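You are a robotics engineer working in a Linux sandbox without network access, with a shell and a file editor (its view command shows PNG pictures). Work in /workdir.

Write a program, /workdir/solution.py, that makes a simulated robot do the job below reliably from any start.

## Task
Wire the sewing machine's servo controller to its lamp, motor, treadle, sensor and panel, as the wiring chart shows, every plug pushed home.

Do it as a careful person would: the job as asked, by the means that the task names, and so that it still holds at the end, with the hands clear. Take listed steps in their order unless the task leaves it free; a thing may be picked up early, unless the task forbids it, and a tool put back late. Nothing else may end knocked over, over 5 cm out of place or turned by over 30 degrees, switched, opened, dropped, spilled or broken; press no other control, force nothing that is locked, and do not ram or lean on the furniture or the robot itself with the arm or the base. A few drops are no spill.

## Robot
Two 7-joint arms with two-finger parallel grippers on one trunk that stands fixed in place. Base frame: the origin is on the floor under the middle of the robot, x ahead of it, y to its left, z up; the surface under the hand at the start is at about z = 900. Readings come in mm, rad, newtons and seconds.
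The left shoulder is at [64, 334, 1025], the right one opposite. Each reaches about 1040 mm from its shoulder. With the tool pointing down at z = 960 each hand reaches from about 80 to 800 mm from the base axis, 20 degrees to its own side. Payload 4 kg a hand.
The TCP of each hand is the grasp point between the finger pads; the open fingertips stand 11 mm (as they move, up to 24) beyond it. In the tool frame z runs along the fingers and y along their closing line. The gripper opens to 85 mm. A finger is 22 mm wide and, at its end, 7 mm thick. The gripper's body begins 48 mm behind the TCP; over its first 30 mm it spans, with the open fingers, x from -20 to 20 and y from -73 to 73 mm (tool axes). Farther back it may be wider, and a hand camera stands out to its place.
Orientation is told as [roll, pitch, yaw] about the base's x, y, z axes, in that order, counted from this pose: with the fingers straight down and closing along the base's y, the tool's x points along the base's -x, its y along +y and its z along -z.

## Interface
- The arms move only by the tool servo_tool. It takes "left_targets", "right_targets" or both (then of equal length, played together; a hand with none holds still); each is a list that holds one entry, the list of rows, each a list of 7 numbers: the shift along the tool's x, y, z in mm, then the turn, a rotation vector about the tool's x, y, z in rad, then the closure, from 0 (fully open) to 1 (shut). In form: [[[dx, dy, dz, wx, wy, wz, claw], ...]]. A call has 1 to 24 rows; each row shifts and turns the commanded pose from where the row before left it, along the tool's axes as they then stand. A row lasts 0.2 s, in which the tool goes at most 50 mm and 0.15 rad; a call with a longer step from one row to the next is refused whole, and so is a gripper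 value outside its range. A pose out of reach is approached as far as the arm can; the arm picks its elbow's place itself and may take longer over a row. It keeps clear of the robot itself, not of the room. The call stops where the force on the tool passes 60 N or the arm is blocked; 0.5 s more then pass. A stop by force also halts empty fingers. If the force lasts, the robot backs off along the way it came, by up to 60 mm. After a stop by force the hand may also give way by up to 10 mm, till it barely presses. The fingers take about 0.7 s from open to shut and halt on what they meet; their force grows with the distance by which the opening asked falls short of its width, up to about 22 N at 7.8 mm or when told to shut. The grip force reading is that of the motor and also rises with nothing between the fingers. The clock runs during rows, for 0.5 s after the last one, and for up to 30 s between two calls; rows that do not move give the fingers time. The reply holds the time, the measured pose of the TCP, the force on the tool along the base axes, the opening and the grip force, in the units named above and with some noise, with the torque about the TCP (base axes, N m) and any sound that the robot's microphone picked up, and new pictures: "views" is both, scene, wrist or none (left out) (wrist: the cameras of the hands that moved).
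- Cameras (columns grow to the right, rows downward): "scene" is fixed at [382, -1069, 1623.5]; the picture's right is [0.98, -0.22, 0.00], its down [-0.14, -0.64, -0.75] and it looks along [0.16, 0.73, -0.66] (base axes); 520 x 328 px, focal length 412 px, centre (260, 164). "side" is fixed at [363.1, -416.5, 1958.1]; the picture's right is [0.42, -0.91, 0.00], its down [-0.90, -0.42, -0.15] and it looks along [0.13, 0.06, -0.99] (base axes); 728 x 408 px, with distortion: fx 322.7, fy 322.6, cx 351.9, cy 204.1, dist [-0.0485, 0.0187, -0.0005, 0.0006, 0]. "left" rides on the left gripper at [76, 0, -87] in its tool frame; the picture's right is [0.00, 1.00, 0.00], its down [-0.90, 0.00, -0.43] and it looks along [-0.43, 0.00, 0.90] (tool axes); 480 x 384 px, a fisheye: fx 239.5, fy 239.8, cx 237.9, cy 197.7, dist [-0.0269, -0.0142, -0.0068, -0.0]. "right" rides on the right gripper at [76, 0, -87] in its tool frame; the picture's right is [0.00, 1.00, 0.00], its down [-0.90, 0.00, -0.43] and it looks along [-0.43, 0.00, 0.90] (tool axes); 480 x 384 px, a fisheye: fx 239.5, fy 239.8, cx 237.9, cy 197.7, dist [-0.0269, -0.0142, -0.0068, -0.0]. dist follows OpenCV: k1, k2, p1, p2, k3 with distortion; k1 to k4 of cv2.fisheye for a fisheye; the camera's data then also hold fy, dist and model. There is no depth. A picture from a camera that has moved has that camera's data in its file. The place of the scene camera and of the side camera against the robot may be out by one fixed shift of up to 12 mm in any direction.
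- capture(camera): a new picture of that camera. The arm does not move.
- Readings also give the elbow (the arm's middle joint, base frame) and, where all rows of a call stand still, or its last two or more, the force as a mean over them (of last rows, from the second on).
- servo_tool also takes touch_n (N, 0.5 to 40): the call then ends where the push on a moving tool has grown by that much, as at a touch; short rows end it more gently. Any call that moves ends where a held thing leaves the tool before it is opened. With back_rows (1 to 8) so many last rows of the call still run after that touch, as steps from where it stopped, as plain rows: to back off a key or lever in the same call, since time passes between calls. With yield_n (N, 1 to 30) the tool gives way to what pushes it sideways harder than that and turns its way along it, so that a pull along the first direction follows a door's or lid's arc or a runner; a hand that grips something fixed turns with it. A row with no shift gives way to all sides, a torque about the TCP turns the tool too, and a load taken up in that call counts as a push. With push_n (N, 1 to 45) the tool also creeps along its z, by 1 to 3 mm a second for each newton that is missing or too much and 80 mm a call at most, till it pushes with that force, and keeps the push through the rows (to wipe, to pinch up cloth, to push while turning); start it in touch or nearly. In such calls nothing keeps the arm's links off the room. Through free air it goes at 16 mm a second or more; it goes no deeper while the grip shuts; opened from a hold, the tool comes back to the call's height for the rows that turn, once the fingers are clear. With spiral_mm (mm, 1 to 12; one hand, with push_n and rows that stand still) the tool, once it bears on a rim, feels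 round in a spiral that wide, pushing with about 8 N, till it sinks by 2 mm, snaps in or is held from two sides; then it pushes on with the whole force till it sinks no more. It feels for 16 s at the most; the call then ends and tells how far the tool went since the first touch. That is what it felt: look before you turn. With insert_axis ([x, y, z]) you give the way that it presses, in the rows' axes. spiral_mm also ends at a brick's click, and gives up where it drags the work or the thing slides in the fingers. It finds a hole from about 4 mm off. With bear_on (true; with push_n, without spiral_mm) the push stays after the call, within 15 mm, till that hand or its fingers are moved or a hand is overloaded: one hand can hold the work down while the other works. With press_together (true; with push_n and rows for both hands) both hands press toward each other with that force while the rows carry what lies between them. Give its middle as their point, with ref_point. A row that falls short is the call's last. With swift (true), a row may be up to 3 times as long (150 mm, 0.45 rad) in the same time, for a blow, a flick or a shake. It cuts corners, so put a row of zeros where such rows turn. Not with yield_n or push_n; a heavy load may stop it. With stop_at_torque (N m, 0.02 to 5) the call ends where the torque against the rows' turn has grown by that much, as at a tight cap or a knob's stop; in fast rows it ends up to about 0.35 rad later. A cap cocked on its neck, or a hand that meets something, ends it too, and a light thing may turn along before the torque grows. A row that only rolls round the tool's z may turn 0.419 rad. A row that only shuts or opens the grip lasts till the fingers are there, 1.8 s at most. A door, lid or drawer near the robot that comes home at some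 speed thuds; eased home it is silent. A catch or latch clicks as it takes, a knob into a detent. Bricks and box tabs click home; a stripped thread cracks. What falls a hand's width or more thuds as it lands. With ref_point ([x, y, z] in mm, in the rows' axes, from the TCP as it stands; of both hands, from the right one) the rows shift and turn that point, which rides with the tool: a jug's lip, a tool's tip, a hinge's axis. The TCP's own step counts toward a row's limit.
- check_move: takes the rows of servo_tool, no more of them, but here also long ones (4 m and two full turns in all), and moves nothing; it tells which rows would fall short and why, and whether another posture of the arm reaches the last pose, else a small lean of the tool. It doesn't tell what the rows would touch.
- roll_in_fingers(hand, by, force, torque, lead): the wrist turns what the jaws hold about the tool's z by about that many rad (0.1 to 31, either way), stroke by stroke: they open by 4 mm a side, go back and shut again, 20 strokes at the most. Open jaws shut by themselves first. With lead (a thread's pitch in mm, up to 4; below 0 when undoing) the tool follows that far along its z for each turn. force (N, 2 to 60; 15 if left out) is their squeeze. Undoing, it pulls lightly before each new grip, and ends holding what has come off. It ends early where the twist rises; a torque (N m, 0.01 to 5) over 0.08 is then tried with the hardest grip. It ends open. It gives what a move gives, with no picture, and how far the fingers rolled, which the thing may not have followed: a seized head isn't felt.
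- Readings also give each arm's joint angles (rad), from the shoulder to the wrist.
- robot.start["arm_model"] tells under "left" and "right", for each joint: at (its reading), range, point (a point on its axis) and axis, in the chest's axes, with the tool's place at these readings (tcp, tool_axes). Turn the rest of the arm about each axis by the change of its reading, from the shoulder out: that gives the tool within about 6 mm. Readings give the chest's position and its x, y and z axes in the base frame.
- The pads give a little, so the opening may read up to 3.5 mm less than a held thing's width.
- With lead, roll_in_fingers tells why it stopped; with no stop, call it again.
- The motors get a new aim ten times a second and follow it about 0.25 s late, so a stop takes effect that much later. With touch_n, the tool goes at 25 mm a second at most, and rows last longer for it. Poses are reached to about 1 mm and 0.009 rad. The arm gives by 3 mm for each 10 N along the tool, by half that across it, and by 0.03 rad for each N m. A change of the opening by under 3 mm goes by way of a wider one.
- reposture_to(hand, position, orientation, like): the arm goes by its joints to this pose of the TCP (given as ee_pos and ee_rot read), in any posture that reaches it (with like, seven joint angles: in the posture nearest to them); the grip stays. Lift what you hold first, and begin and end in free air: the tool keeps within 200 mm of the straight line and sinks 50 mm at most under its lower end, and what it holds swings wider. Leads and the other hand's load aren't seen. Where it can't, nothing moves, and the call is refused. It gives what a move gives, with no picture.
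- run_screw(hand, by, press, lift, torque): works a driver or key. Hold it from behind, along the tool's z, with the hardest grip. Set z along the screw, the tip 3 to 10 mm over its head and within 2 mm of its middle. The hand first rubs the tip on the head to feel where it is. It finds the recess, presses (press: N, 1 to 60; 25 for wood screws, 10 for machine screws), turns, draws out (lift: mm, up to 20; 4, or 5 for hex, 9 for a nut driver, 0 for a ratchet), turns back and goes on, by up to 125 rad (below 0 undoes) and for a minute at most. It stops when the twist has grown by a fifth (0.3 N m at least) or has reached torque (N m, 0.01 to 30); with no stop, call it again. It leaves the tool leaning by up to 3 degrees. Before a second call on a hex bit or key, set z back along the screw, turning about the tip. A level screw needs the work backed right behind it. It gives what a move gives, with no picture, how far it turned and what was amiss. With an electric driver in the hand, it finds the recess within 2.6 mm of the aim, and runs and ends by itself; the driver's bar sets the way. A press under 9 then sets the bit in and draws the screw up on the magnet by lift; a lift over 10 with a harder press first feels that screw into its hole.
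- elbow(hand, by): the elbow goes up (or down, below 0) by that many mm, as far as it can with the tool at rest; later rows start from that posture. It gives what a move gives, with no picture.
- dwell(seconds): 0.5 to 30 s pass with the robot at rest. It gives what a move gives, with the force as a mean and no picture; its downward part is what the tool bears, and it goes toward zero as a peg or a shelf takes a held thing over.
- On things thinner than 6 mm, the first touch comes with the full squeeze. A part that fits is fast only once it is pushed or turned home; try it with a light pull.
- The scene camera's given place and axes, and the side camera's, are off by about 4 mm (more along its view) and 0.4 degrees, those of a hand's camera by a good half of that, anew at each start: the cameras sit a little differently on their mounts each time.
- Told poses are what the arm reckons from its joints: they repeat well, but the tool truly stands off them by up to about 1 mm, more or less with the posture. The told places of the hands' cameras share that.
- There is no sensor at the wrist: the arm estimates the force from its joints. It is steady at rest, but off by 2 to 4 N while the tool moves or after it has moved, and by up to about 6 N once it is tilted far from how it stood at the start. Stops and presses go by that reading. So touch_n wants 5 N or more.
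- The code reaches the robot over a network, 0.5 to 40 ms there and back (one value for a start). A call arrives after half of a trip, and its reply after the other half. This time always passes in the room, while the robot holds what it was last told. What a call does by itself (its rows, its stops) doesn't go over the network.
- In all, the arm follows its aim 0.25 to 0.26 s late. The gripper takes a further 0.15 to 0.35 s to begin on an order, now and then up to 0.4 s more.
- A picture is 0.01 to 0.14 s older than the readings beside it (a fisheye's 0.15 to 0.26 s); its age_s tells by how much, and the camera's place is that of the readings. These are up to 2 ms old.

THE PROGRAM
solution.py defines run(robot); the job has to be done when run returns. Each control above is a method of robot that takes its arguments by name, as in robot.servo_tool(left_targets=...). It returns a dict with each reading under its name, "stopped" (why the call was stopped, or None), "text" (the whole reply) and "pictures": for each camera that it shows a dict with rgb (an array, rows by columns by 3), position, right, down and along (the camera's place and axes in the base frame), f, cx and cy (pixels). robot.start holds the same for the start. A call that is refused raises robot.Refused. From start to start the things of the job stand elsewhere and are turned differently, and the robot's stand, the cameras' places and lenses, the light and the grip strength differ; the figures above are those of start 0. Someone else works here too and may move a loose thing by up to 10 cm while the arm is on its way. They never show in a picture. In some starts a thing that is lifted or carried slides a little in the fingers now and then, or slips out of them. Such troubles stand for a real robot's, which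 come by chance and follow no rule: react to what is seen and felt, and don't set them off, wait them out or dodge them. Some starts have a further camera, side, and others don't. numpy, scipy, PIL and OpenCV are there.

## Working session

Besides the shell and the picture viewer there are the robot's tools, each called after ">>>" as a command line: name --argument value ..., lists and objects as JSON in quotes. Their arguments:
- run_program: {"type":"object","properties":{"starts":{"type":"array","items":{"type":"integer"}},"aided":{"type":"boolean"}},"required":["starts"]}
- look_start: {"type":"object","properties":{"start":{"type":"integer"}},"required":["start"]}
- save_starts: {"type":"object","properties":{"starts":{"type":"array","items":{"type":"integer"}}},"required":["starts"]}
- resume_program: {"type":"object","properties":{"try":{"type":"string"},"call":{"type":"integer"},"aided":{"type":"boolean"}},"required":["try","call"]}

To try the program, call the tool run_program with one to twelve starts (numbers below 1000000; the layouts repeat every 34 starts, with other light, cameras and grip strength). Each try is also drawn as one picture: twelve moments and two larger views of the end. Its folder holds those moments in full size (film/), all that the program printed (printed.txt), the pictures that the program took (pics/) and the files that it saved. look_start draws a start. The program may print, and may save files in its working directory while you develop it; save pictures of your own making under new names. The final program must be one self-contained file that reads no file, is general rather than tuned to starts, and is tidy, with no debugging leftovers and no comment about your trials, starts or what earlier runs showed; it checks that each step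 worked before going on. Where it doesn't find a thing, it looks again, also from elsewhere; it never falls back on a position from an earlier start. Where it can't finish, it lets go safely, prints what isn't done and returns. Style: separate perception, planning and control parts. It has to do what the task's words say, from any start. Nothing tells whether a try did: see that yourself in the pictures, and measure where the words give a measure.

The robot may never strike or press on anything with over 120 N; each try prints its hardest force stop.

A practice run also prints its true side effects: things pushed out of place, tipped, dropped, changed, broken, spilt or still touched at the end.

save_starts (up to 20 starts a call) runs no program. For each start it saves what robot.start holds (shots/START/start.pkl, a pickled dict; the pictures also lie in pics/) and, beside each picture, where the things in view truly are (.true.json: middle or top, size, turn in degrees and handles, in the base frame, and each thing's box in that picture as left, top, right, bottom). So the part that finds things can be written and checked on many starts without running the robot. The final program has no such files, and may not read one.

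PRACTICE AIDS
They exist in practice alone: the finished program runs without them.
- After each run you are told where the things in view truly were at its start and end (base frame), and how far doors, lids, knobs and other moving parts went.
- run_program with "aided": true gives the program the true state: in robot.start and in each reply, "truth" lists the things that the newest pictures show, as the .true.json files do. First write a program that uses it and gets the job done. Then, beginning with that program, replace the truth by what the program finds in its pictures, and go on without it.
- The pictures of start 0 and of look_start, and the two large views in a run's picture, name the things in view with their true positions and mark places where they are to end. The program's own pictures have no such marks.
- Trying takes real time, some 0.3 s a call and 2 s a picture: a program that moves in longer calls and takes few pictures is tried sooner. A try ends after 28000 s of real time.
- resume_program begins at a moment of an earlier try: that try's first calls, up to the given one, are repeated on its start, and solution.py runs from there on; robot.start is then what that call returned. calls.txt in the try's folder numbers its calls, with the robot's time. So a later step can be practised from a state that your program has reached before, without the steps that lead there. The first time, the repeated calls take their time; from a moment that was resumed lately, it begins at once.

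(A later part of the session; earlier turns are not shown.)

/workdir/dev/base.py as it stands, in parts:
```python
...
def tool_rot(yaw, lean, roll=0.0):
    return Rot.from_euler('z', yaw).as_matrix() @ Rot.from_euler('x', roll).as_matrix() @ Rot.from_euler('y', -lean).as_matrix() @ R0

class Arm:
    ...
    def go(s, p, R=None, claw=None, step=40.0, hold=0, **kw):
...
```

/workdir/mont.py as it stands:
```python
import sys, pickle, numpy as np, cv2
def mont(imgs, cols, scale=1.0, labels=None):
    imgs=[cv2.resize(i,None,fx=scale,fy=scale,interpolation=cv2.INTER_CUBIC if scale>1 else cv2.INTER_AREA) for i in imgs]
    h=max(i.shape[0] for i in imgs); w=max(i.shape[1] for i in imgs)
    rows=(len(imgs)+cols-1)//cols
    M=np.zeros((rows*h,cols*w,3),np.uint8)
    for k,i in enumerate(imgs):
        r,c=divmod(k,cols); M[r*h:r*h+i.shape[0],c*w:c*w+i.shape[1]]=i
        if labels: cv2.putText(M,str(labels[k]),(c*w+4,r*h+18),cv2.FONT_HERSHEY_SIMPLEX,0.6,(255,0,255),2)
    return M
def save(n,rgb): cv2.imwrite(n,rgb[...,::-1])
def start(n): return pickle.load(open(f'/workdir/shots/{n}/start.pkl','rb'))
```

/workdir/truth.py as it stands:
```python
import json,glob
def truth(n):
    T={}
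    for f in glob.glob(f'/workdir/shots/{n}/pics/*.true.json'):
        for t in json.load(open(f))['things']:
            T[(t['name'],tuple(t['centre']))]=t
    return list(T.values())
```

View /workdir/v/a.png

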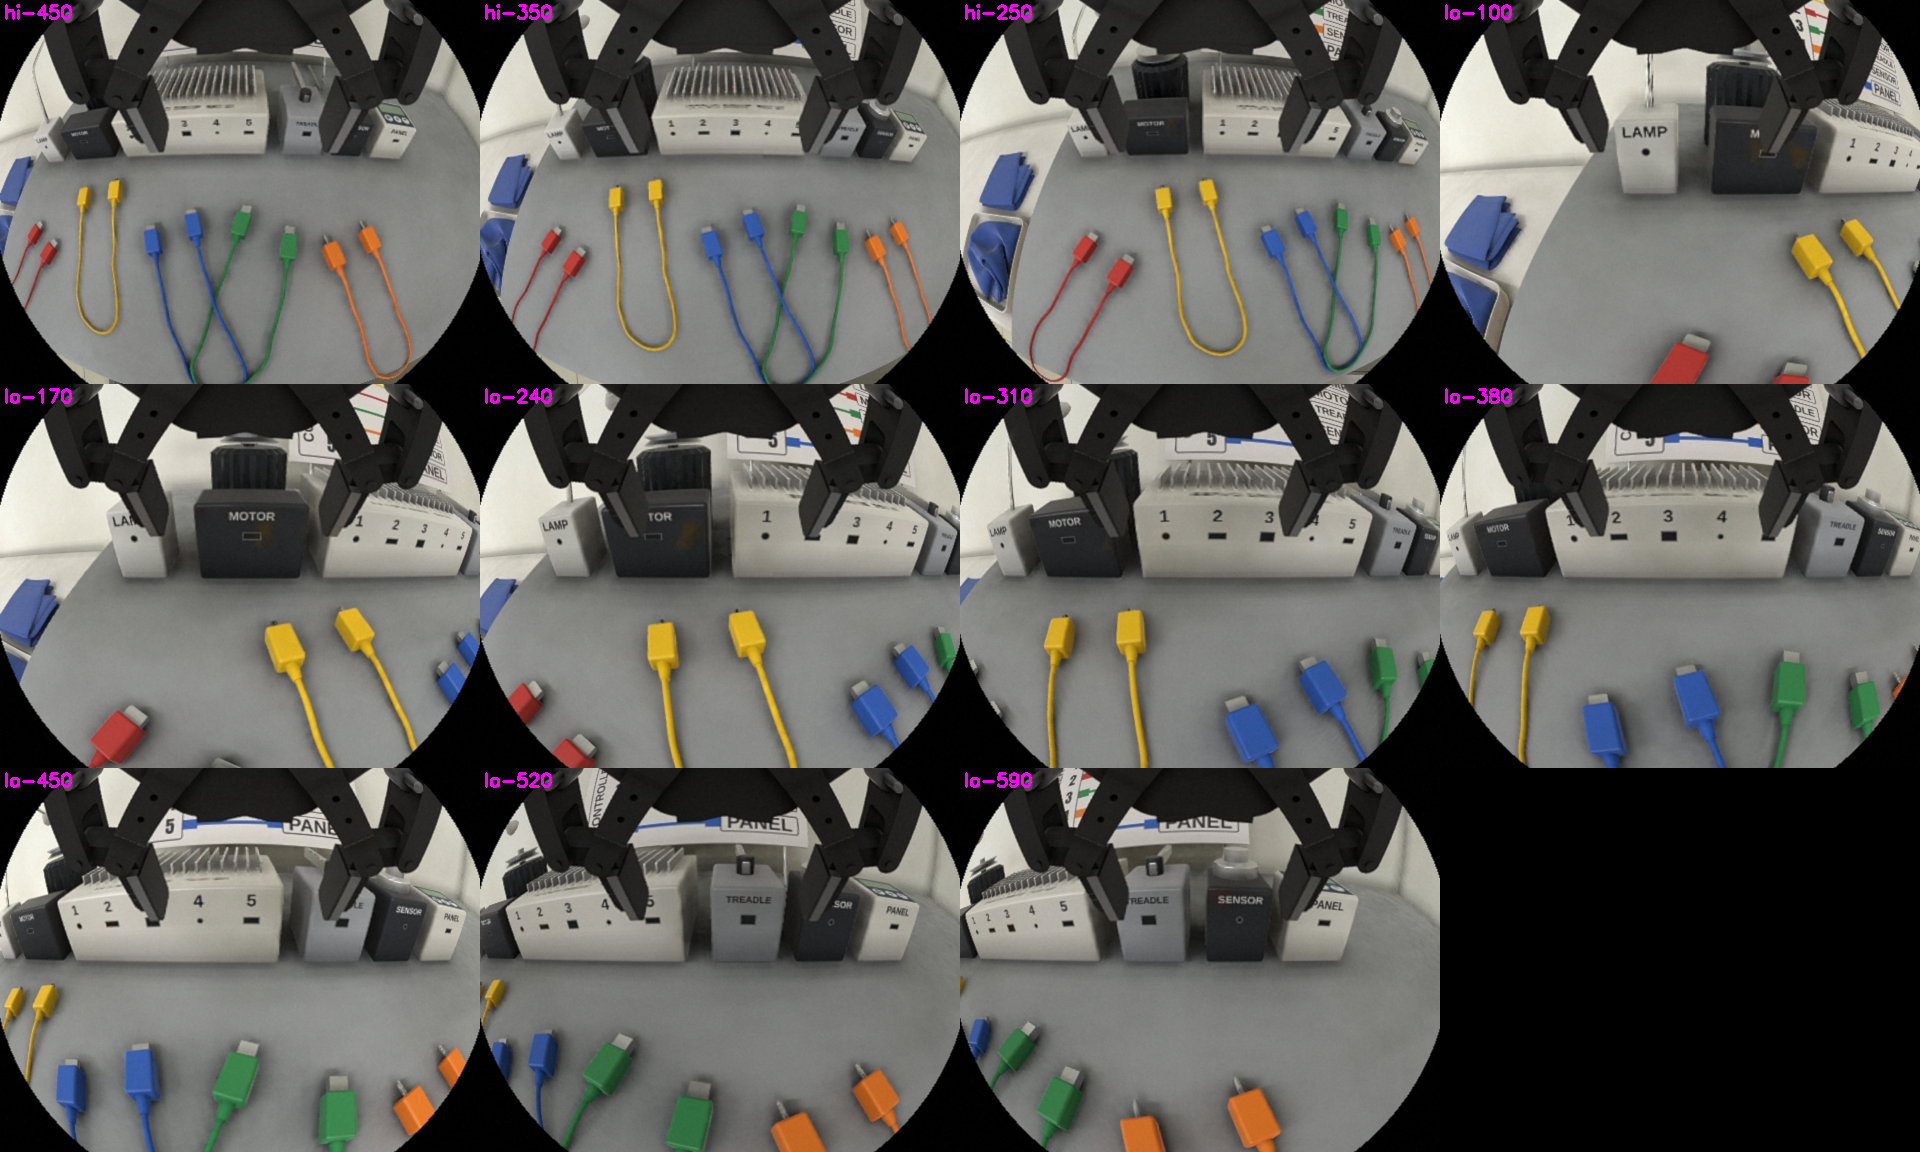

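```bash
cd /workdir; cat > dev/cam.py <<'E'
import numpy as np, cv2
class View:
    def __init__(s, pic):
        s.rgb = pic['rgb']; s.o = np.array(pic['position'], float)
        M = np.array([pic['right'], pic['down'], pic['along']], float)
        u, _, vt = np.linalg.svd(M); s.M = u @ vt
        s.f = np.array([pic['f'], pic.get('fy', pic['f'])]); s.c = np.array([pic['cx'], pic['cy']])
        s.k = np.array(pic.get('dist', [0,0,0,0,0]), float); s.model = pic.get('model', 'radial')
    def project(s, P):
        q = (np.asarray(P, float) - s.o) @ s.M.T
        if s.model == 'fisheye':
            r = np.hypot(q[..., 0], q[..., 1]) + 1e-12; t = np.arctan2(r, q[..., 2]); t2 = t * t
            d = t * (1 + t2 * (s.k[0] + t2 * (s.k[1] + t2 * (s.k[2] + t2 * s.k[3]))))
            d = np.where(t < 1.35, d, 10)
            return q[..., :2] * (d / r)[..., None] * s.f + s.c
        x = q[..., :2] / np.maximum(q[..., 2:], 1e-6); r2 = (x ** 2).sum(-1, keepdims=True)
        return x * (1 + r2 * (s.k[0] + r2 * s.k[1])) * s.f + s.c
    def ray(s, uv):
        x = (np.asarray(uv, float) - s.c) / s.f; d = np.linalg.norm(x, axis=-1) + 1e-12
        t = d.copy()
        for _ in range(12):
            t2 = t * t
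            if s.model == 'fisheye': t = d / (1 + t2 * (s.k[0] + t2 * (s.k[1] + t2 * (s.k[2] + t2 * s.k[3]))))
            else: t = d / (1 + t2 * (s.k[0] + t2 * s.k[1]))
        if s.model != 'fisheye': t = np.arctan(t)
        q = np.concatenate([x * (np.sin(t) / d)[..., None], np.cos(t)[..., None]], -1)
        return q @ s.M
    def sample(s, P, interp=cv2.INTER_CUBIC):
        uv = s.project(P).astype(np.float32)
        return cv2.remap(s.rgb, uv[..., 0], uv[..., 1], interp)
def grid(o, u, v, us, vs):
    return np.asarray(o, float) + np.asarray(us)[None, :, None] * np.asarray(u, float) + np.asarray(vs)[:, None, None] * np.asarray(v, float)
def triang(os_, ds):
    A = np.zeros((3, 3)); b = np.zeros(3)
    for o, d in zip(os_, ds):
        Q = np.eye(3) - np.outer(d, d); A += Q; b += Q @ o
    return np.linalg.solve(A, b)
E
python3 -c "
from mont import *
from dev.cam import *
S=pickle.load(open('runs/003_start0/survey.pkl','rb'))
V={s[0]:View(s[1]) for s in S}
def d(n,u,v,ox,oy): return V[n].ray([479-(u-ox),383-(v-oy)])
for L in [[('lo-100',1645,152,1440,0),('lo-170',133,538,0,384),('lo-240',554,541,480,384)],
  [('lo-170',356,538,0,384),('lo-240',765,536,480,384),('lo-310',1165,536,960,384),('lo-380',1574,538,1440,384)],
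  [('lo-310',1351,541,960,384),('lo-450',251,920,0,768),('lo-590',1066,923,960,768)],
  [('lo-450',448,931,0,768),('lo-520',897,926,480,768),('lo-590',1324,922,960,768)]]:
    print(triang([V[l[0]].o for l in L],[d(*l) for l in L]))
ims=[]
for n,y in [('lo-100',-100),('lo-170',-170),('lo-310',-310),('lo-380',-380),('lo-520',-520),('lo-590',-590)]:
    ims.append(V[n].sample(grid([660,y,900],[0,-1,0],[0,0,1],np.arange(-90,90,.25),np.arange(100,-10,-.25))))
save('v/a.png',mont(ims,2))
"
```

```text
[638.54276683 -71.66185821 949.32608502]
[ 647.97366317 -279.41778951  944.32178407]
[ 642.91766453 -459.45251813  946.77661872]
[ 644.19308474 -707.87322828  945.96841642]
```

View /workdir/v/a.png

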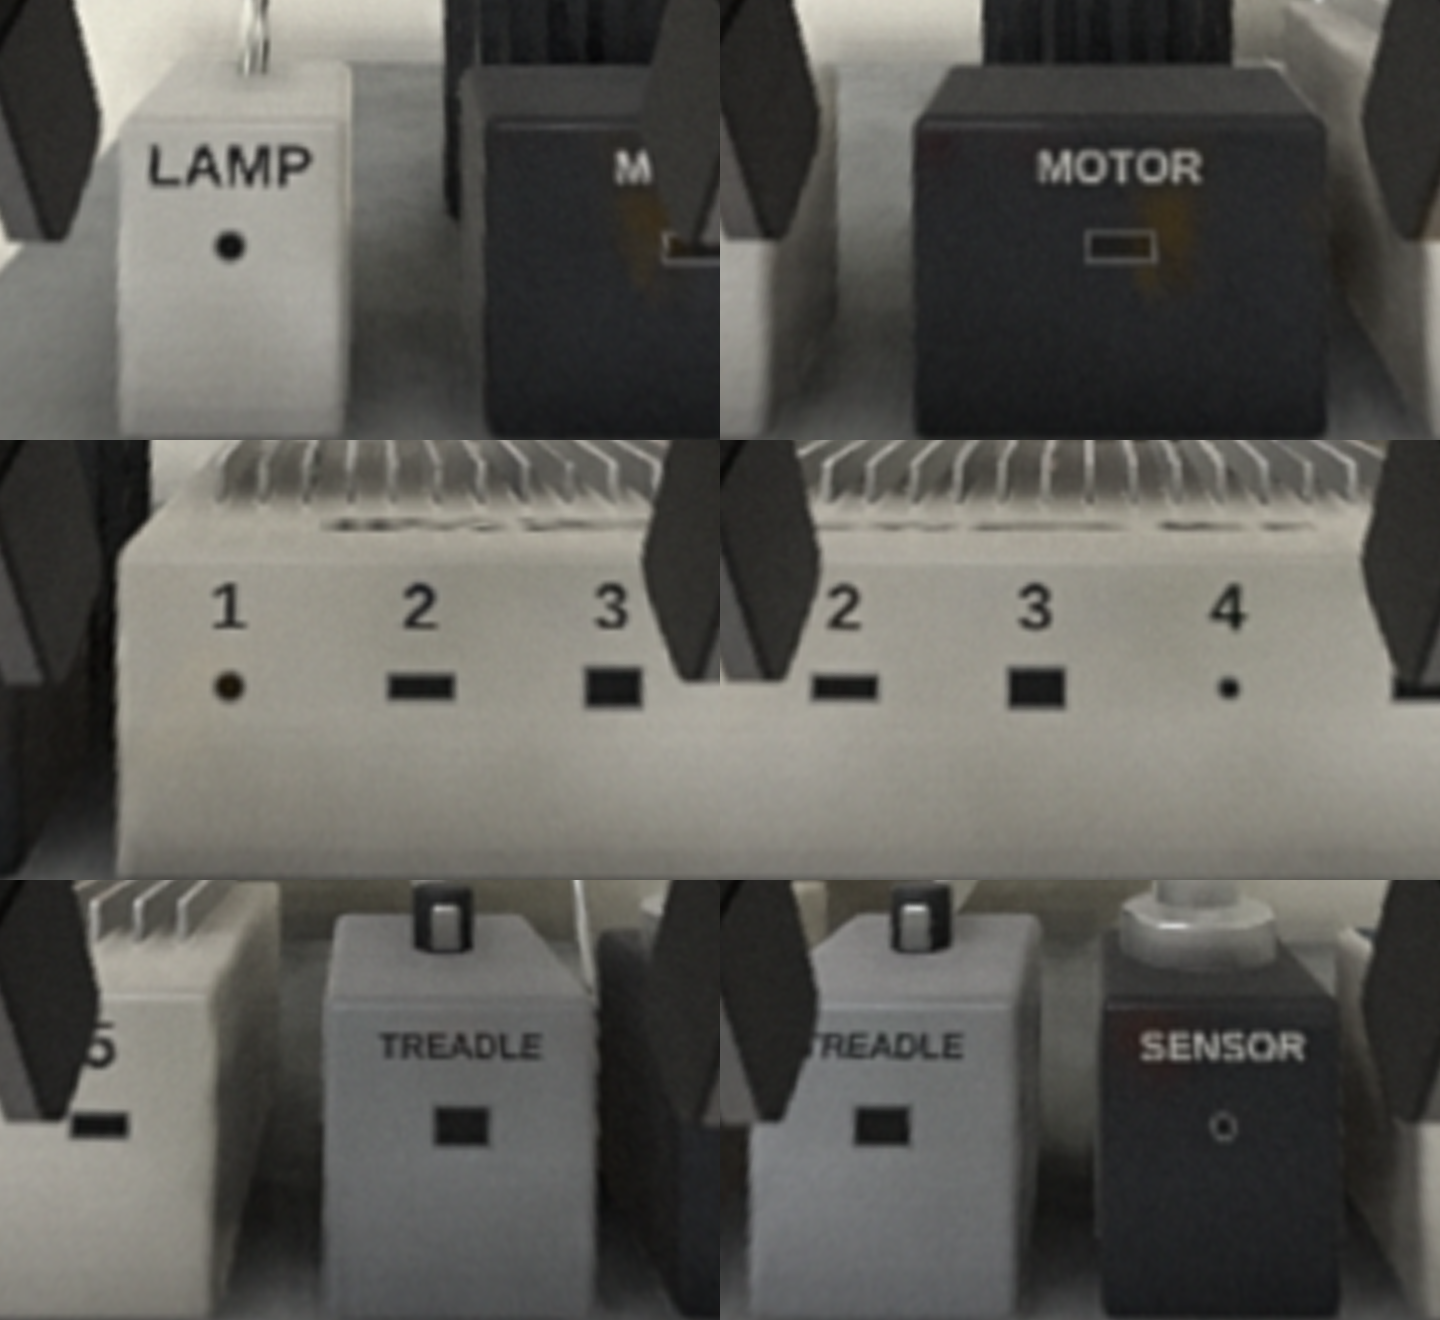

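```bash
cd /workdir; python3 -c "
from mont import *
from dev.cam import *
from truth import *
S=pickle.load(open('runs/003_start0/survey.pkl','rb'))
V={s[0]:View(s[1]) for s in S}
ims=[];lab=[]
for z in (916,908):
  for t in sorted(truth(0),key=lambda t:-t['centre'][1]):
    if 'plug' not in t['name']: continue
    c=np.array(t['centre']); h=np.radians(t['yaw']+90); a=np.array([np.cos(h),np.sin(h),0]); b=np.array([np.sin(h),-np.cos(h),0])
    n=min([k for k in V if k[0]=='l' or c[0]<500],key=lambda k:abs(V[k].o[1]-c[1])+ (1000 if V[k].project(c-25*a)[1]<5 else 0))
    c[2]=z
    im=V[n].sample(grid(c,b,a,np.arange(-19,19,.2),np.arange(45,-45,-.2))).copy()
    for k in range(-40,41,10): cv2.line(im,(0,int((45-k)*5)),(12 if k else 30,int((45-k)*5)),(255,255,255),1)
    ims.append(im);lab.append(n)
save('v/a.png',mont(ims,10,1,lab))
"
```

```text
(no output)
```

View /workdir/v/a.png

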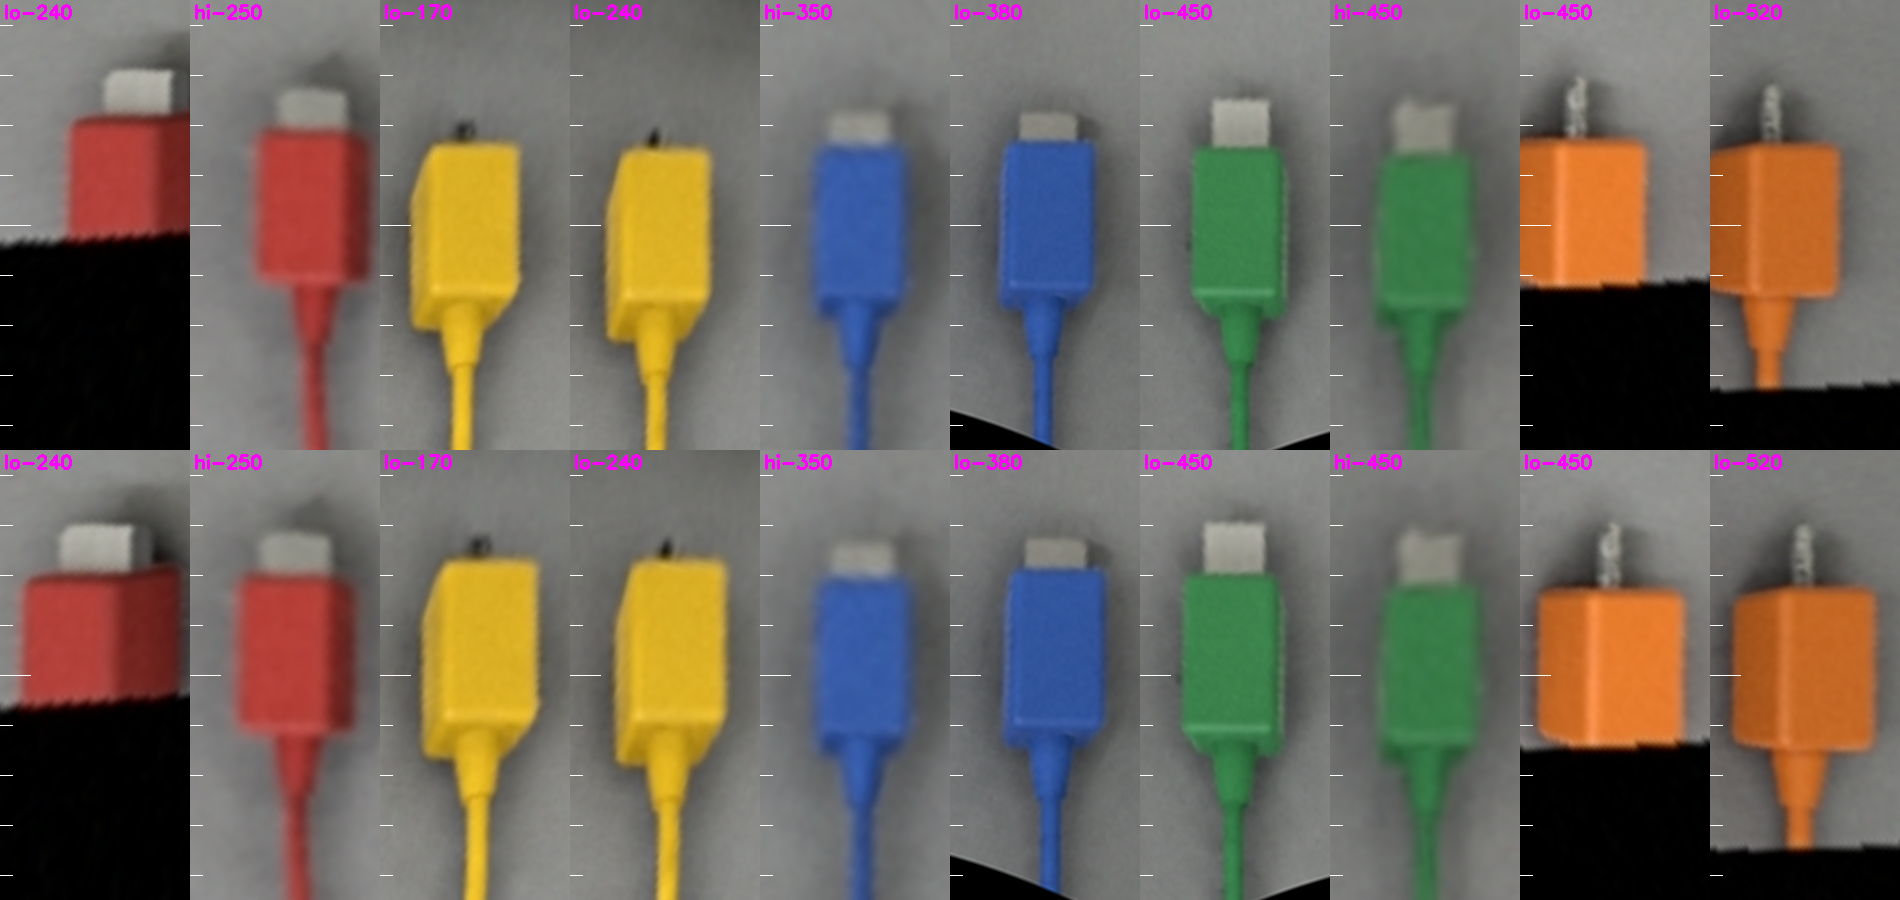

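```bash
cd /workdir; python3 -c "
from mont import *
from dev.cam import *
ims=[];lab=[]
for n in range(34):
    P=start(n)['pictures']
    V=View(P['side']) 
    if V.o[2]<1800: V=View(P['scene'])
    im=V.sample(grid([0,0,975],[0,-1,0],[1,0,0],np.arange(-150,800,2.),np.arange(860,520,-2.))).copy()
    for x in (600,700): cv2.line(im,(0,int((860-x)/2)),(500,int((860-x)/2)),(0,255,255),1)
    for y in (0,-200,-400,-600): cv2.line(im,(int((150-y)/2),0),(int((150-y)/2),20),(0,255,255),1)
    ims.append(im);lab.append(n)
save('v/a.png',mont(ims,4,1,lab))
"
```

```text
(no output)
```

View /workdir/v/a.png

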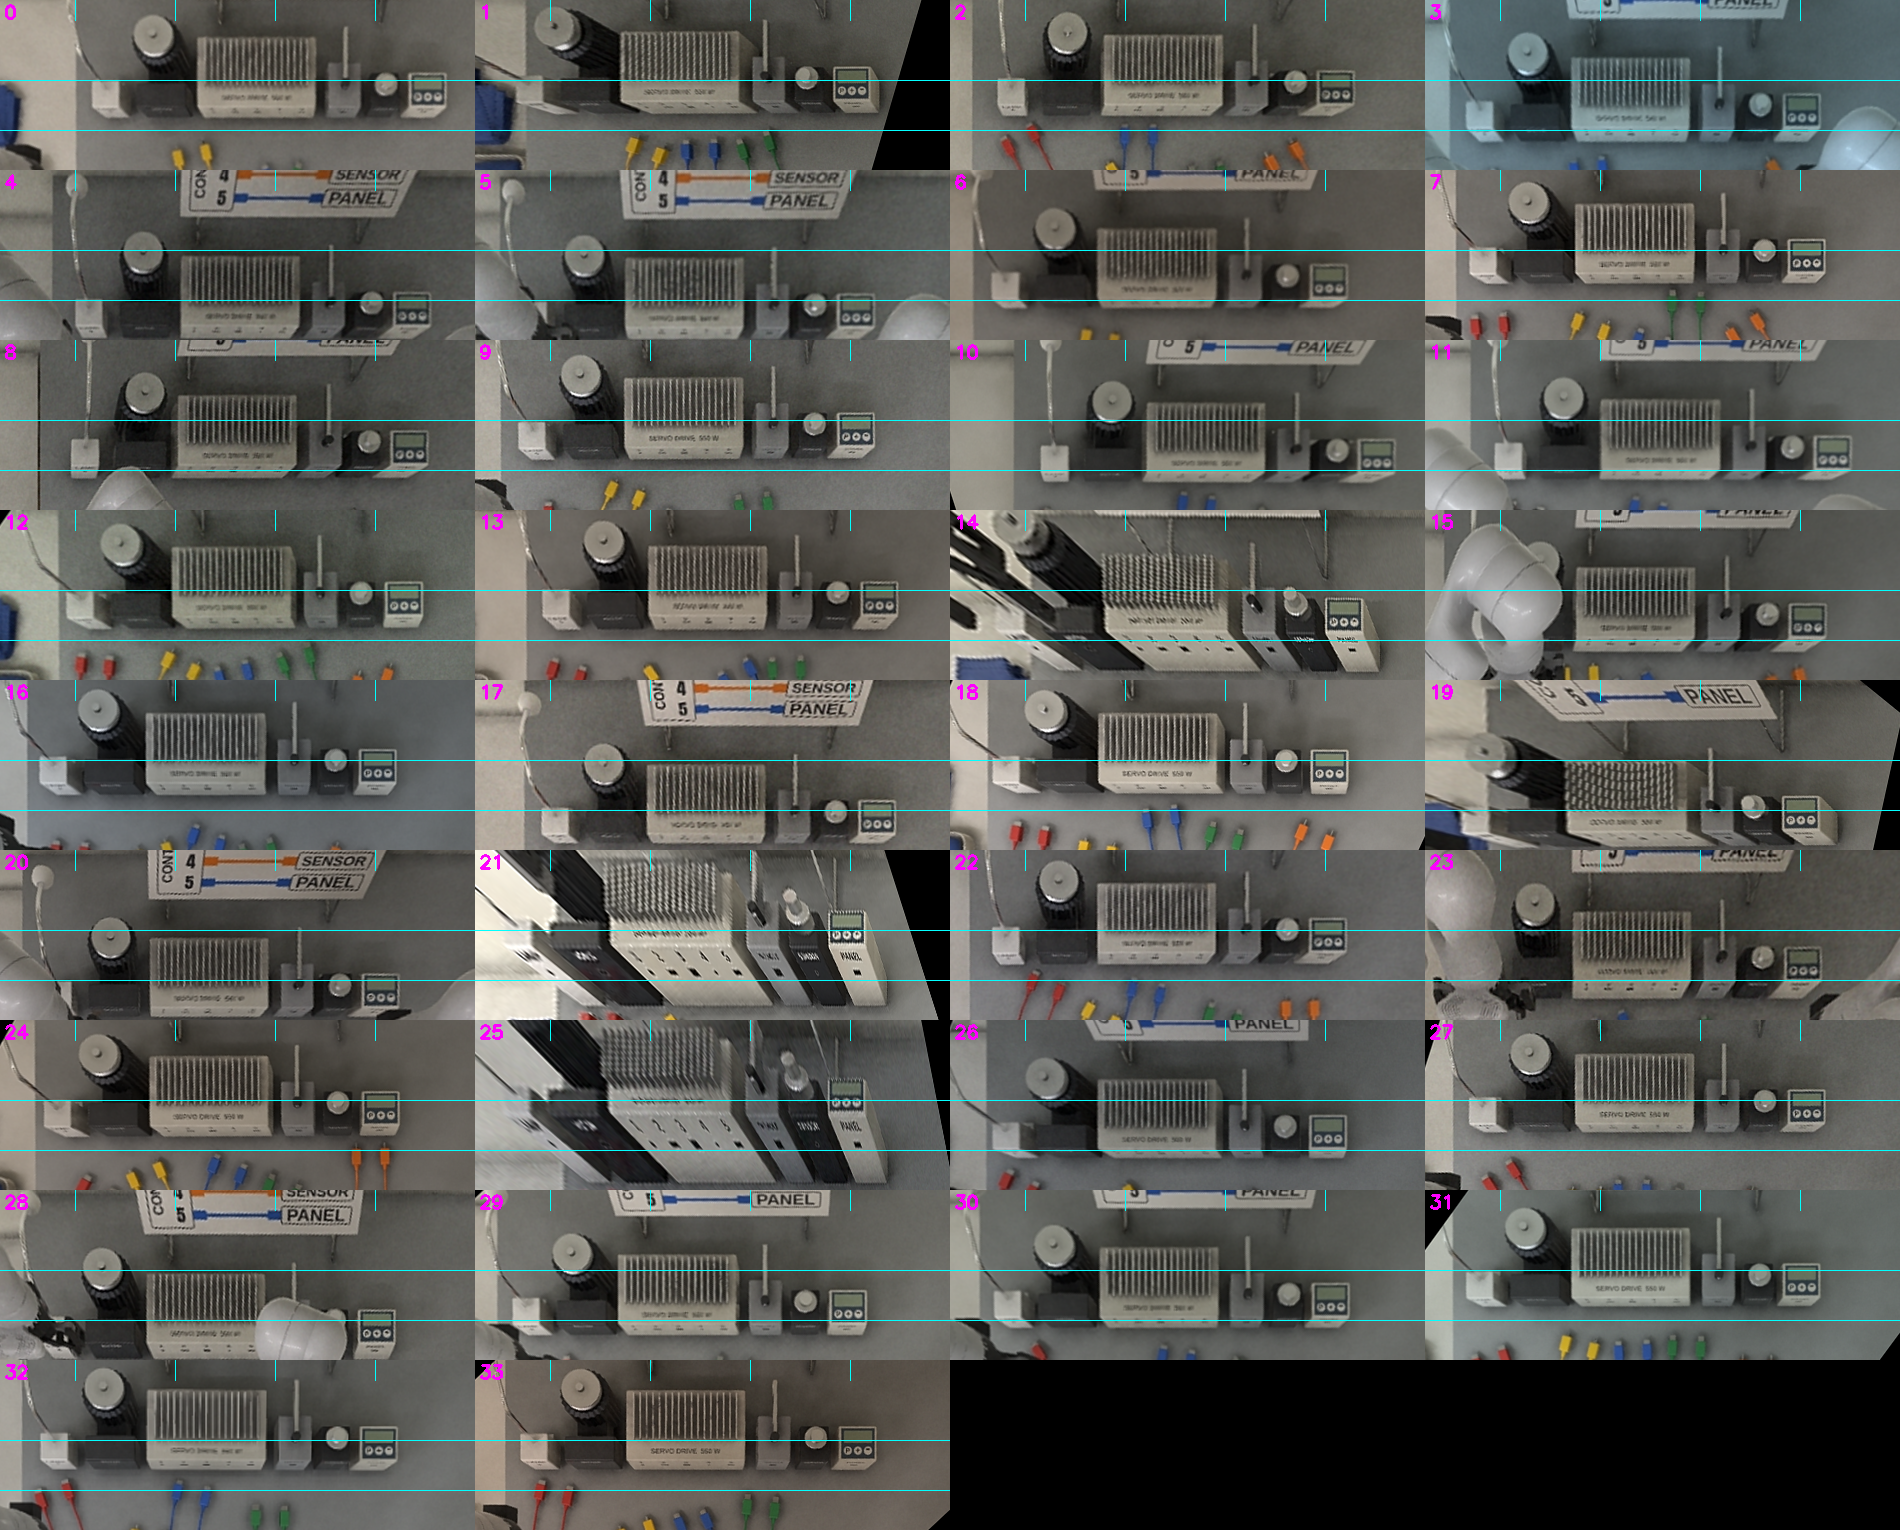

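```bash
cd /workdir; cat > dev/sock.py <<'E'
import numpy as np, cv2
from dev.cam import *
SHAPE={'barrel':(5.5,5.5,True),'hdmi':(14,4.5,False),'rj':(11.7,8,False),'jack':(3.5,3.5,True),'usb':(12,4.5,False)}
def templ(kind,dark,res=.25,half=(12,8.5)):
    w,h,rnd=SHAPE[kind]
    u=np.arange(-half[0],half[0]+1e-6,res)[None,:]; v=np.arange(-half[1],half[1]+1e-6,res)[:,None]
    d=np.hypot(u,v)-w/2 if rnd else np.maximum(abs(u)-w/2,abs(v)-h/2)
    hole=np.clip(.5-(d-.4)/res,0,1); out=np.clip(.5-(d-1.2)/res,0,1)
    T=(out-hole)-.15*hole if dark else 1-hole-.25*(out-hole)
    return cv2.GaussianBlur(T.astype(np.float32),(0,0),.55/res)
def match(V,P,kind,dark,r=6,res=.25):
    T=templ(kind,dark)
    us=np.arange(-12-r,12+r+1e-6,res); vs=np.arange(-8.5-r,8.5+r+1e-6,res)
    im=V.sample(grid(P,[0,-1,0],[0,0,-1],us,vs)).astype(np.float32).mean(-1)
    C=cv2.matchTemplate(im,T,cv2.TM_CCOEFF_NORMED)
    i,j=np.unravel_index(C.argmax(),C.shape)
    if not(0<i<C.shape[0]-1 and 0<j<C.shape[1]-1): return 0,P
    f=lambda a,b,c:.5*(a-c)/(a-2*b+c)
    return C[i,j],P+np.array([0,-((j+f(*C[i,j-1:j+2]))*res-r),-((i+f(*C[i-1:i+2,j]))*res-r)])
E
python3 -c "
from mont import *
from dev.sock import *
np.set_printoptions(precision=2,suppress=True,linewidth=200)
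S=pickle.load(open('runs/003_start0/survey.pkl','rb'))
V={s[0]:View(s[1]) for s in S}
for y,k,dk in [(-72,'barrel',0),(-170,'hdmi',1),(-279,'barrel',0),(-324,'hdmi',0),(-369,'rj',0),(-414,'jack',0),(-459,'usb',0),(-545,'rj',0),(-624,'jack',1),(-708,'usb',0)]:
    P=np.array([645,y,945.]); O=[];D=[];N=[]
    for n,v in V.items():
        if abs(v.o[1]-y)>160: continue
        c,Q=match(v,P,k,dk)
        if c>(.6 if dk else .85): O.append(v.o);D.append((Q-v.o)/np.linalg.norm(Q-v.o));N.append((n,round(float(c),2)))
    X=triang(O,D)
    print(k,X,[(n,(o+d*(X[0]-o[0])/d[0]-X)[1:]) for n,o,d in zip(N,O,D)])
" | sed 's/array//g'
```

```text
barrel [648.43 -69.32 944.23] [(('lo-100', 1.0), ([-0.,  0.])), (('lo-170', 0.98), ([ 0., -0.]))]Traceback (most recent call last):
  File "<string>", line 13, in <module>
    X=triang(O,D)
  File "/workdir/dev/cam.py", line 37, in triang
    return np.linalg.solve(A, b)
           ~~~~~~~~~~~~~~~^^^^^^
    r = gufunc(a, b, signature=signature)
    raise LinAlgError("Singular matrix")
numpy.linalg.LinAlgError: Singular matrix
```

```bash
cd /workdir; python3 -c "
from mont import *
from dev.sock import *
np.set_printoptions(precision=2,suppress=True,linewidth=200)
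S=pickle.load(open('runs/003_start0/survey.pkl','rb'))
V={s[0]:View(s[1]) for s in S}
for y,k,dk in [(-69,'barrel',0),(-170,'hdmi',1),(-279,'barrel',0),(-324,'hdmi',0),(-369,'rj',0),(-414,'jack',0),(-459,'usb',0),(-545,'rj',0),(-624,'jack',1),(-708,'usb',0)]:
    P=np.array([647,y,945.]); O=[];D=[];N=[]
    for n,v in V.items():
        if abs(v.o[1]-y)>160: continue
        c,Q=match(v,P,k,dk)
        if c>(.5 if dk else .85): O.append(v.o);D.append((Q-v.o)/np.linalg.norm(Q-v.o));N.append((n,round(float(c),2)))
    X=triang(O,D) if len(O)>1 else P
    print(k,X,[(n,(o+d*(X[0]-o[0])/d[0]-X)[1:]) for n,o,d in zip(N,O,D)])
" | sed 's/array//g'
```

```text
barrel [648.43 -69.32 944.23] [(('lo-100', 1.0), ([-0.,  0.])), (('lo-170', 0.98), ([ 0., -0.]))]
hdmi [ 647. -170.  945.] []
barrel [ 646.75 -279.54  944.19] [(('hi-350', 0.97), ([-0.16, -1.49])), (('hi-250', 0.98), ([-0.45, -1.61])), (('lo-170', 0.99), ([0.56, 0.66])), (('lo-240', 0.99), ([0.9 , 0.51])), (('lo-310', 0.99), ([0.09, 0.75])), (('lo-380', 0.99), ([-0.84,  0.58]))]
hdmi [ 646.32 -324.63  944.48] [(('hi-350', 0.97), ([-0.18, -1.49])), (('hi-250', 0.97), ([-0.43, -1.66])), (('lo-170', 0.99), ([1.11, 0.5 ])), (('lo-310', 0.99), ([0.44, 0.62])), (('lo-380', 0.99), ([-0.69,  0.47])), (('lo-450', 0.99), ([-0.27,  0.93]))]
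rj [ 646.76 -369.48  944.29] [(('hi-450', 0.97), ([-0.34, -1.14])), (('hi-350', 0.97), ([-0.31, -1.74])), (('lo-240', 0.99), ([0.99, 0.26])), (('lo-310', 0.99), ([0.44, 0.5 ])), (('lo-380', 1.0), ([-0.36,  0.38])), (('lo-520', 0.99), ([-0.28,  1.18]))]
jack [ 645.68 -414.49  944.91] [(('hi-450', 0.95), ([-0.59, -0.91])), (('hi-350', 0.97), ([-0.33, -1.66])), (('lo-310', 0.98), ([1.06, 0.34])), (('lo-380', 0.99), ([-0.03,  0.23])), (('lo-450', 0.98), ([0.25, 0.57])), (('lo-520', 0.99), ([-0.55,  0.94]))]
usb [ 646.36 -459.29  944.74] [(('hi-450', 0.97), ([-0.74, -1.48])), (('lo-310', 0.99), ([0.57, 0.09])), (('lo-450', 0.99), ([0.44, 0.36])), (('lo-590', 0.99), ([-0.3 ,  0.72]))]
rj [ 645.04 -543.81  945.44] [(('hi-450', 0.98), ([-1.04, -1.28])), (('lo-450', 0.92), ([ 0.92, -0.03])), (('lo-520', 0.99), ([0.34, 0.48])), (('lo-590', 0.99), ([-0.41,  0.51]))]
jack [ 646.6  -623.43  944.99] [(('lo-520', 0.92), ([-0.  , -0.01])), (('lo-590', 0.93), ([0.  , 0.01]))]
usb [ 647. -708.  945.] [(('lo-590', 0.99), ([-0.46, -0.36]))]
```

```bash
cd /workdir; cat dev/base.py > solution.py; cat >> solution.py <<'E'

def run(robot):
    np.set_printoptions(precision=2, suppress=True)
    a = Arm(robot, 'right'); l = Arm(robot, 'left')
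    out = []
    l.go([400, 250, 1200])
    def rep(name):
        r = a.last
        print(name, 't', r['clock'], 'p', a.p, 'cp', a.cp, r['right_ee_rot'], 'F', a.F, 'T', r['right_wrist_torque'], 'w', a.w, r['right_grip_force'], r['stopped'])
        known = ('clock', 'left_', 'right_', 'chest', 'right joints')
        for ln in r['text'].split('\n'):
            if not ln.startswith(known): print('     >>', ln)
    def shot(name, cams=('right',)):
        rep(name)
        for c in cams:
            r = robot.capture(camera=c); p = r['pictures'][c]
            out.append((name + c[:2], p, a.p.copy(), a.R.copy(), r.get('truth')))
            for t in r.get('truth') or []:
                if t['name'] == 'yellow plug' and c == 'right': print('        ', t['centre'], t['yaw'], t['tilt'], t['foot_top_z'])
    lean = math.radians(20)
    def tcp(G, R): return np.array(G, float) - 21 * R[:, 2]
    h = math.radians(12); d = np.array([math.cos(h), math.sin(h), 0])
    G = np.array([568, -257, 908.]) + 0.5 * d
    R = tool_rot(h, lean)
    a.go(tcp(G + [0, 0, 120], R), R, claw=0.45)
    a.go(tcp(G + [0, 0, 40], R), R, hold=2); shot('above')
    a.go(tcp(G, R), R, step=15, hold=2); shot('down')
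    a.go(tcp(G, R), R, claw=1.0, hold=3); shot('shut', ('right', 'scene'))
    a.go(tcp(G + [0, 0, 37], R), R, step=15, hold=2); shot('up')
    S = np.array([646.5, -279.5, 945]); R = tool_rot(0, lean)
    home = S - [16.5, 0, 0]
    a.go(tcp(home - [25, 0, 0], R), R, step=20, hold=2); shot('stand', ('right', 'scene'))
    for k in (14, 11, 9, 7, 5, 3, 1, 0, -1, -2):
        a.go(tcp(home - [k, 0, 0], R), R, step=5, hold=2); rep('in%d' % k)
        if k in (11, 5, -2): shot('in%d' % k)
        if a.F[0] < -20: break
    shot('end', ('scene', 'side'))
    a.go(a.cp, R, claw=0.65, hold=3); shot('open')
    a.go(a.cp + [-5, 0, 50], R, hold=2); shot('away', ('right', 'scene', 'side'))
    pickle.dump(out, open('survey.pkl', 'wb'))
E
```

```text
(no output)
```

>>> run_program --starts '[0]' --aided true

```text
start 0: the program ran to its end; ended at 27 s after 32 calls; force stops 0; side effects: none; picture: runs/004_start0/film.png
truly, at the start (base frame, mm): yellow lead middle [444.0, -254.0, 903.0]; yellow plug middle [555.0, -199.0, 908.0], turned -78.0 degrees; yellow plug middle [568.0, -257.0, 908.0], turned -78.0 degrees; red lead middle [357.0, -71.0, 903.0]; red plug middle [479.0, -98.0, 908.0], turned -116.0 degrees; red plug middle [452.0, -151.0, 908.0], turned -116.0 degrees; green lead middle [387.0, -442.0, 904.0]; green plug middle [520.0, -447.0, 908.0], turned -107.0 degrees; green plug middle [489.0, -504.0, 908.0], turned -99.0 degrees; orange lead middle [366.0, -624.0, 903.0]; orange plug middle [476.0, -560.0, 908.0], turned -73.0 degrees; orange plug middle [493.0, -617.0, 908.0], turned -73.0 degrees; blue lead middle [389.0, -401.0, 904.0]; blue plug middle [491.0, -337.0, 908.0], turned -72.0 degrees; blue plug middle [516.0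, -388.0, 908.0], turned -74.0 degrees; cone of thread middle [100.0, -720.0, 908.0], turned -90.0 degrees
truly, at the end (base frame, mm): yellow lead middle [475.0, -280.0, 903.0]; yellow plug middle [555.0, -199.0, 908.0], turned -78.0 degrees; yellow plug middle [618.0, -281.0, 908.0], turned -77.0 degrees; red lead middle [357.0, -71.0, 903.0]; red plug middle [479.0, -98.0, 908.0], turned -116.0 degrees; red plug middle [452.0, -151.0, 908.0], turned -116.0 degrees; green lead middle [387.0, -442.0, 904.0]; green plug middle [520.0, -447.0, 908.0], turned -107.0 degrees; green plug middle [489.0, -504.0, 908.0], turned -99.0 degrees; orange lead middle [366.0, -624.0, 903.0]; orange plug middle [476.0, -560.0, 908.0], turned -73.0 degrees; orange plug middle [493.0, -617.0, 908.0], turned -73.0 degrees; blue lead middle [389.0, -401.0, 904.0]; blue plug middle [491.0, -337.0, 908.0], turned -72.0 degrees; blue plug middle [516.0, -388.0, 908.0], turned -74.0 degrees; blue team shorts middle [463.0, 291.0, 765.0], its own corners (two of the hem, then the upper outer ends) [[467.0, 274.0, 745.0], [459.0, 349.0, 745.0], [456.0, 311.0, 754.0], [505.0, 359.0, 745.0]], the middle of its top edge [481.0, 416.0, 749.0], 34% lying open
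-0.04] w 19.2 21.8 None
         [555.0, -199.0, 908.0] -78.0 90 [900.0, 916.0]
         [604.0, -280.0, 945.0] -90.0 90 [937.0, 953.0]
in14 t 14.6 p [ 608.7 -279.8  964.1] cp [ 608.82 -279.5   964.73] [-0.005, -0.348, 0.002] F [ 2.6 -0.2  0.1] T [0.1, 0.64, -0.11] w 19.2 21.6 None
in11 t 15.8 p [ 611.8 -279.7  964.1] cp [ 611.82 -279.5   964.73] [-0.005, -0.348, 0.002] F [0.8 0.4 0. ] T [-0.17, 0.45, -0.08] w 18.8 21.1 None
in11 t 15.8 p [ 611.8 -279.7  964.1] cp [ 611.82 -279.5   964.73] [-0.005, -0.348, 0.002] F [0.8 0.4 0. ] T [-0.17, 0.45, -0.08] w 18.8 21.1 None
         [555.0, -199.0, 908.0] -78.0 90 [900.0, 916.0]
         [618.0, -279.0, 945.0] -90.0 90 [936.0, 953.0]
in9 t 16.9 p [ 612.  -279.7  964.4] cp [ 613.82 -279.5   964.73] [-0.003, -0.344, 0.002] F [-2.2  0.1  0.9] T [0.01, 0.43, -0.01] w 18.8 21.3 None
in7 t 18.1 p [ 612.2 -279.8  964.4] cp [ 615.82 -279.5   964.73] [-0.004, -0.34, 0.002] F [-6.4  0.3  2.4] T [-0.05, 0.53, 0.03] w 18.8 21.3 None
in5 t 19.2 p [ 612.2 -279.6  964.6] cp [ 617.82 -279.5   964.73] [-0.003, -0.335, 0.002] F [-11.    0.2   4.4] T [-0.1, 0.59, -0.02] w 18.8 22.0 None
in5 t 19.2 p [ 612.2 -279.6  964.6] cp [ 617.82 -279.5   964.73] [-0.003, -0.335, 0.002] F [-11.    0.2   4.4] T [-0.1, 0.59, -0.02] w 18.8 22.0 None
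         [555.0, -199.0, 908.0] -78.0 90 [900.0, 916.0]
         [619.0, -279.0, 945.0] -90.0 89 [936.0, 953.0]
in3 t 20.4 p [ 612.4 -279.7  964.7] cp [ 619.82 -279.5   964.73] [-0.004, -0.332, 0.002] F [-16.    0.8   5.1] T [-0.16, 0.57, 0.01] w 18.8 21.6 None
in1 t 21.5 p [ 612.5 -279.6  964.7] cp [ 621.82 -279.5   964.73] [-0.004, -0.328, 0.0] F [-18.6   0.    5.1] T [-0.14, 0.57, 0.01] w 18.8 22.1 None
in0 t 22.6 p [ 612.5 -279.5  964.7] cp [ 622.82 -279.5   964.73] [-0.004, -0.326, 0.002] F [-21.5   0.2   6. ] T [-0.15, 0.41, 0.0] w 18.8 21.7 None
end t 22.6 p [ 612.5 -279.5  964.7] cp [ 622.82 -279.5   964.73] [-0.004, -0.326, 0.002] F [-21.5   0.2   6. ] T [-0.15, 0.41, 0.0] w 18.8 21.7 None
open t 25.3 p [ 612.1 -279.5  964.9] cp [ 622.82 -279.5   964.73] [-0.004, -0.326, 0.002] F [0.  1.  0.2] T [-0.16, -0.05, 0.04] w 30.0 0.1 None
         [555.0, -199.0, 908.0] -78.0 90 [900.0, 916.0]
         [618.0, -281.0, 908.0] -77.0 90 [900.0, 916.0]
away t 26.7 p [ 618.2 -279.9 1014.2] cp [ 617.82 -279.5  1014.73] [0.002, -0.349, -0.002] F [1.9 0.4 0. ] T [-0.09, 0.23, 0.0] w 30.0 0.2 None
         [555.0, -199.0, 908.0] -78.0 90 [900.0, 916.0]
         [618.0, -281.0, 908.0] -77.0 90 [900.0, 916.0]
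```

```bash
cd /workdir; head -22 runs/004_start0/printed.txt | cut -c1-200; python3 -c "
from mont import *
S=pickle.load(open('runs/004_start0/survey.pkl','rb'))
S=[s for s in S if s[0].endswith('ri')]
save('v/a.png',mont([s[1]['rgb'][::-1,::-1][20:330,90:390] for s in S],5,1.3,[s[0] for s in S]))
"
```

```text
above t 6.3 p [ 561.6 -258.5  967.4] cp [ 561.46 -258.39  967.73] [-0.002, -0.353, 0.204] F [2.1 0.2 0.2] T [-0.13, 0.35, 0.09] w 47.2 0.0 None
         [555.0, -199.0, 908.0] -78.0 90 [900.0, 916.0]
         [568.0, -257.0, 908.0] -78.0 90 [900.0, 916.0]
down t 7.9 p [ 561.6 -258.7  927.7] cp [ 561.46 -258.39  927.73] [-0.002, -0.353, 0.204] F [ 0.5  0.1 -0.5] T [-0.06, 0.07, 0.08] w 47.2 0.0 None
         [555.0, -199.0, 908.0] -78.0 90 [900.0, 916.0]
         [568.0, -257.0, 908.0] -78.0 90 [900.0, 916.0]
shut t 9.8 p [ 561.7 -258.7  927.9] cp [ 561.46 -258.39  927.73] [-0.002, -0.353, 0.204] F [ 0.8 -0.2 -0.4] T [0.07, 0.15, 0.1] w 18.8 21.8 None
         [555.0, -199.0, 908.0] -78.0 90 [900.0, 916.0]
         [568.0, -257.0, 908.0] -78.0 90 [900.0, 916.0]
up t 11.4 p [ 561.4 -258.9  965. ] cp [ 561.46 -258.39  964.73] [-0.002, -0.352, 0.206] F [ 1.4 -0.2  0.2] T [0.07, 0.21, 0.08] w 18.8 21.5 None
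         [555.0, -199.0, 908.0] -78.0 90 [900.0, 916.0]
         [568.0, -257.0, 945.0] -78.0 90 [937.0, 953.0]
stand t 13.0 p [ 597.8 -280.4  964.6] cp [ 597.82 -279.5   964.73] [-0.005, -0.348, 0.002] F [ 1.3 -0.5 -0.4] T [0.07, 0.19, -0.04] w 19.2 21.8 None
         [555.0, -199.0, 908.0] -78.0 90 [900.0, 916.0]
         [604.0, -280.0, 945.0] -90.0 90 [937.0, 953.0]
in14 t 14.6 p [ 608.7 -279.8  964.1] cp [ 608.82 -279.5   964.73] [-0.005, -0.348, 0.002] F [ 2.6 -0.2  0.1] T [0.1, 0.64, -0.11] w 19.2 21.6 None
in11 t 15.8 p [ 611.8 -279.7  964.1] cp [ 611.82 -279.5   964.73] [-0.005, -0.348, 0.002] F [0.8 0.4 0. ] T [-0.17, 0.45, -0.08] w 18.8 21.1 None
in11 t 15.8 p [ 611.8 -279.7  964.1] cp [ 611.82 -279.5   964.73] [-0.005, -0.348, 0.002] F [0.8 0.4 0. ] T [-0.17, 0.45, -0.08] w 18.8 21.1 None
         [555.0, -199.0, 908.0] -78.0 90 [900.0, 916.0]
         [618.0, -279.0, 945.0] -90.0 90 [936.0, 953.0]
in9 t 16.9 p [ 612.  -279.7  964.4] cp [ 613.82 -279.5   964.73] [-0.003, -0.344, 0.002] F [-2.2  0.1  0.9] T [0.01, 0.43, -0.01] w 18.8 21.3 None
in7 t 18.1 p [ 612.2 -279.8  964.4] cp [ 615.82 -279.5   964.73] [-0.004, -0.34, 0.002] F [-6.4  0.3  2.4] T [-0.05, 0.53, 0.03] w 18.8 21.3 None
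```

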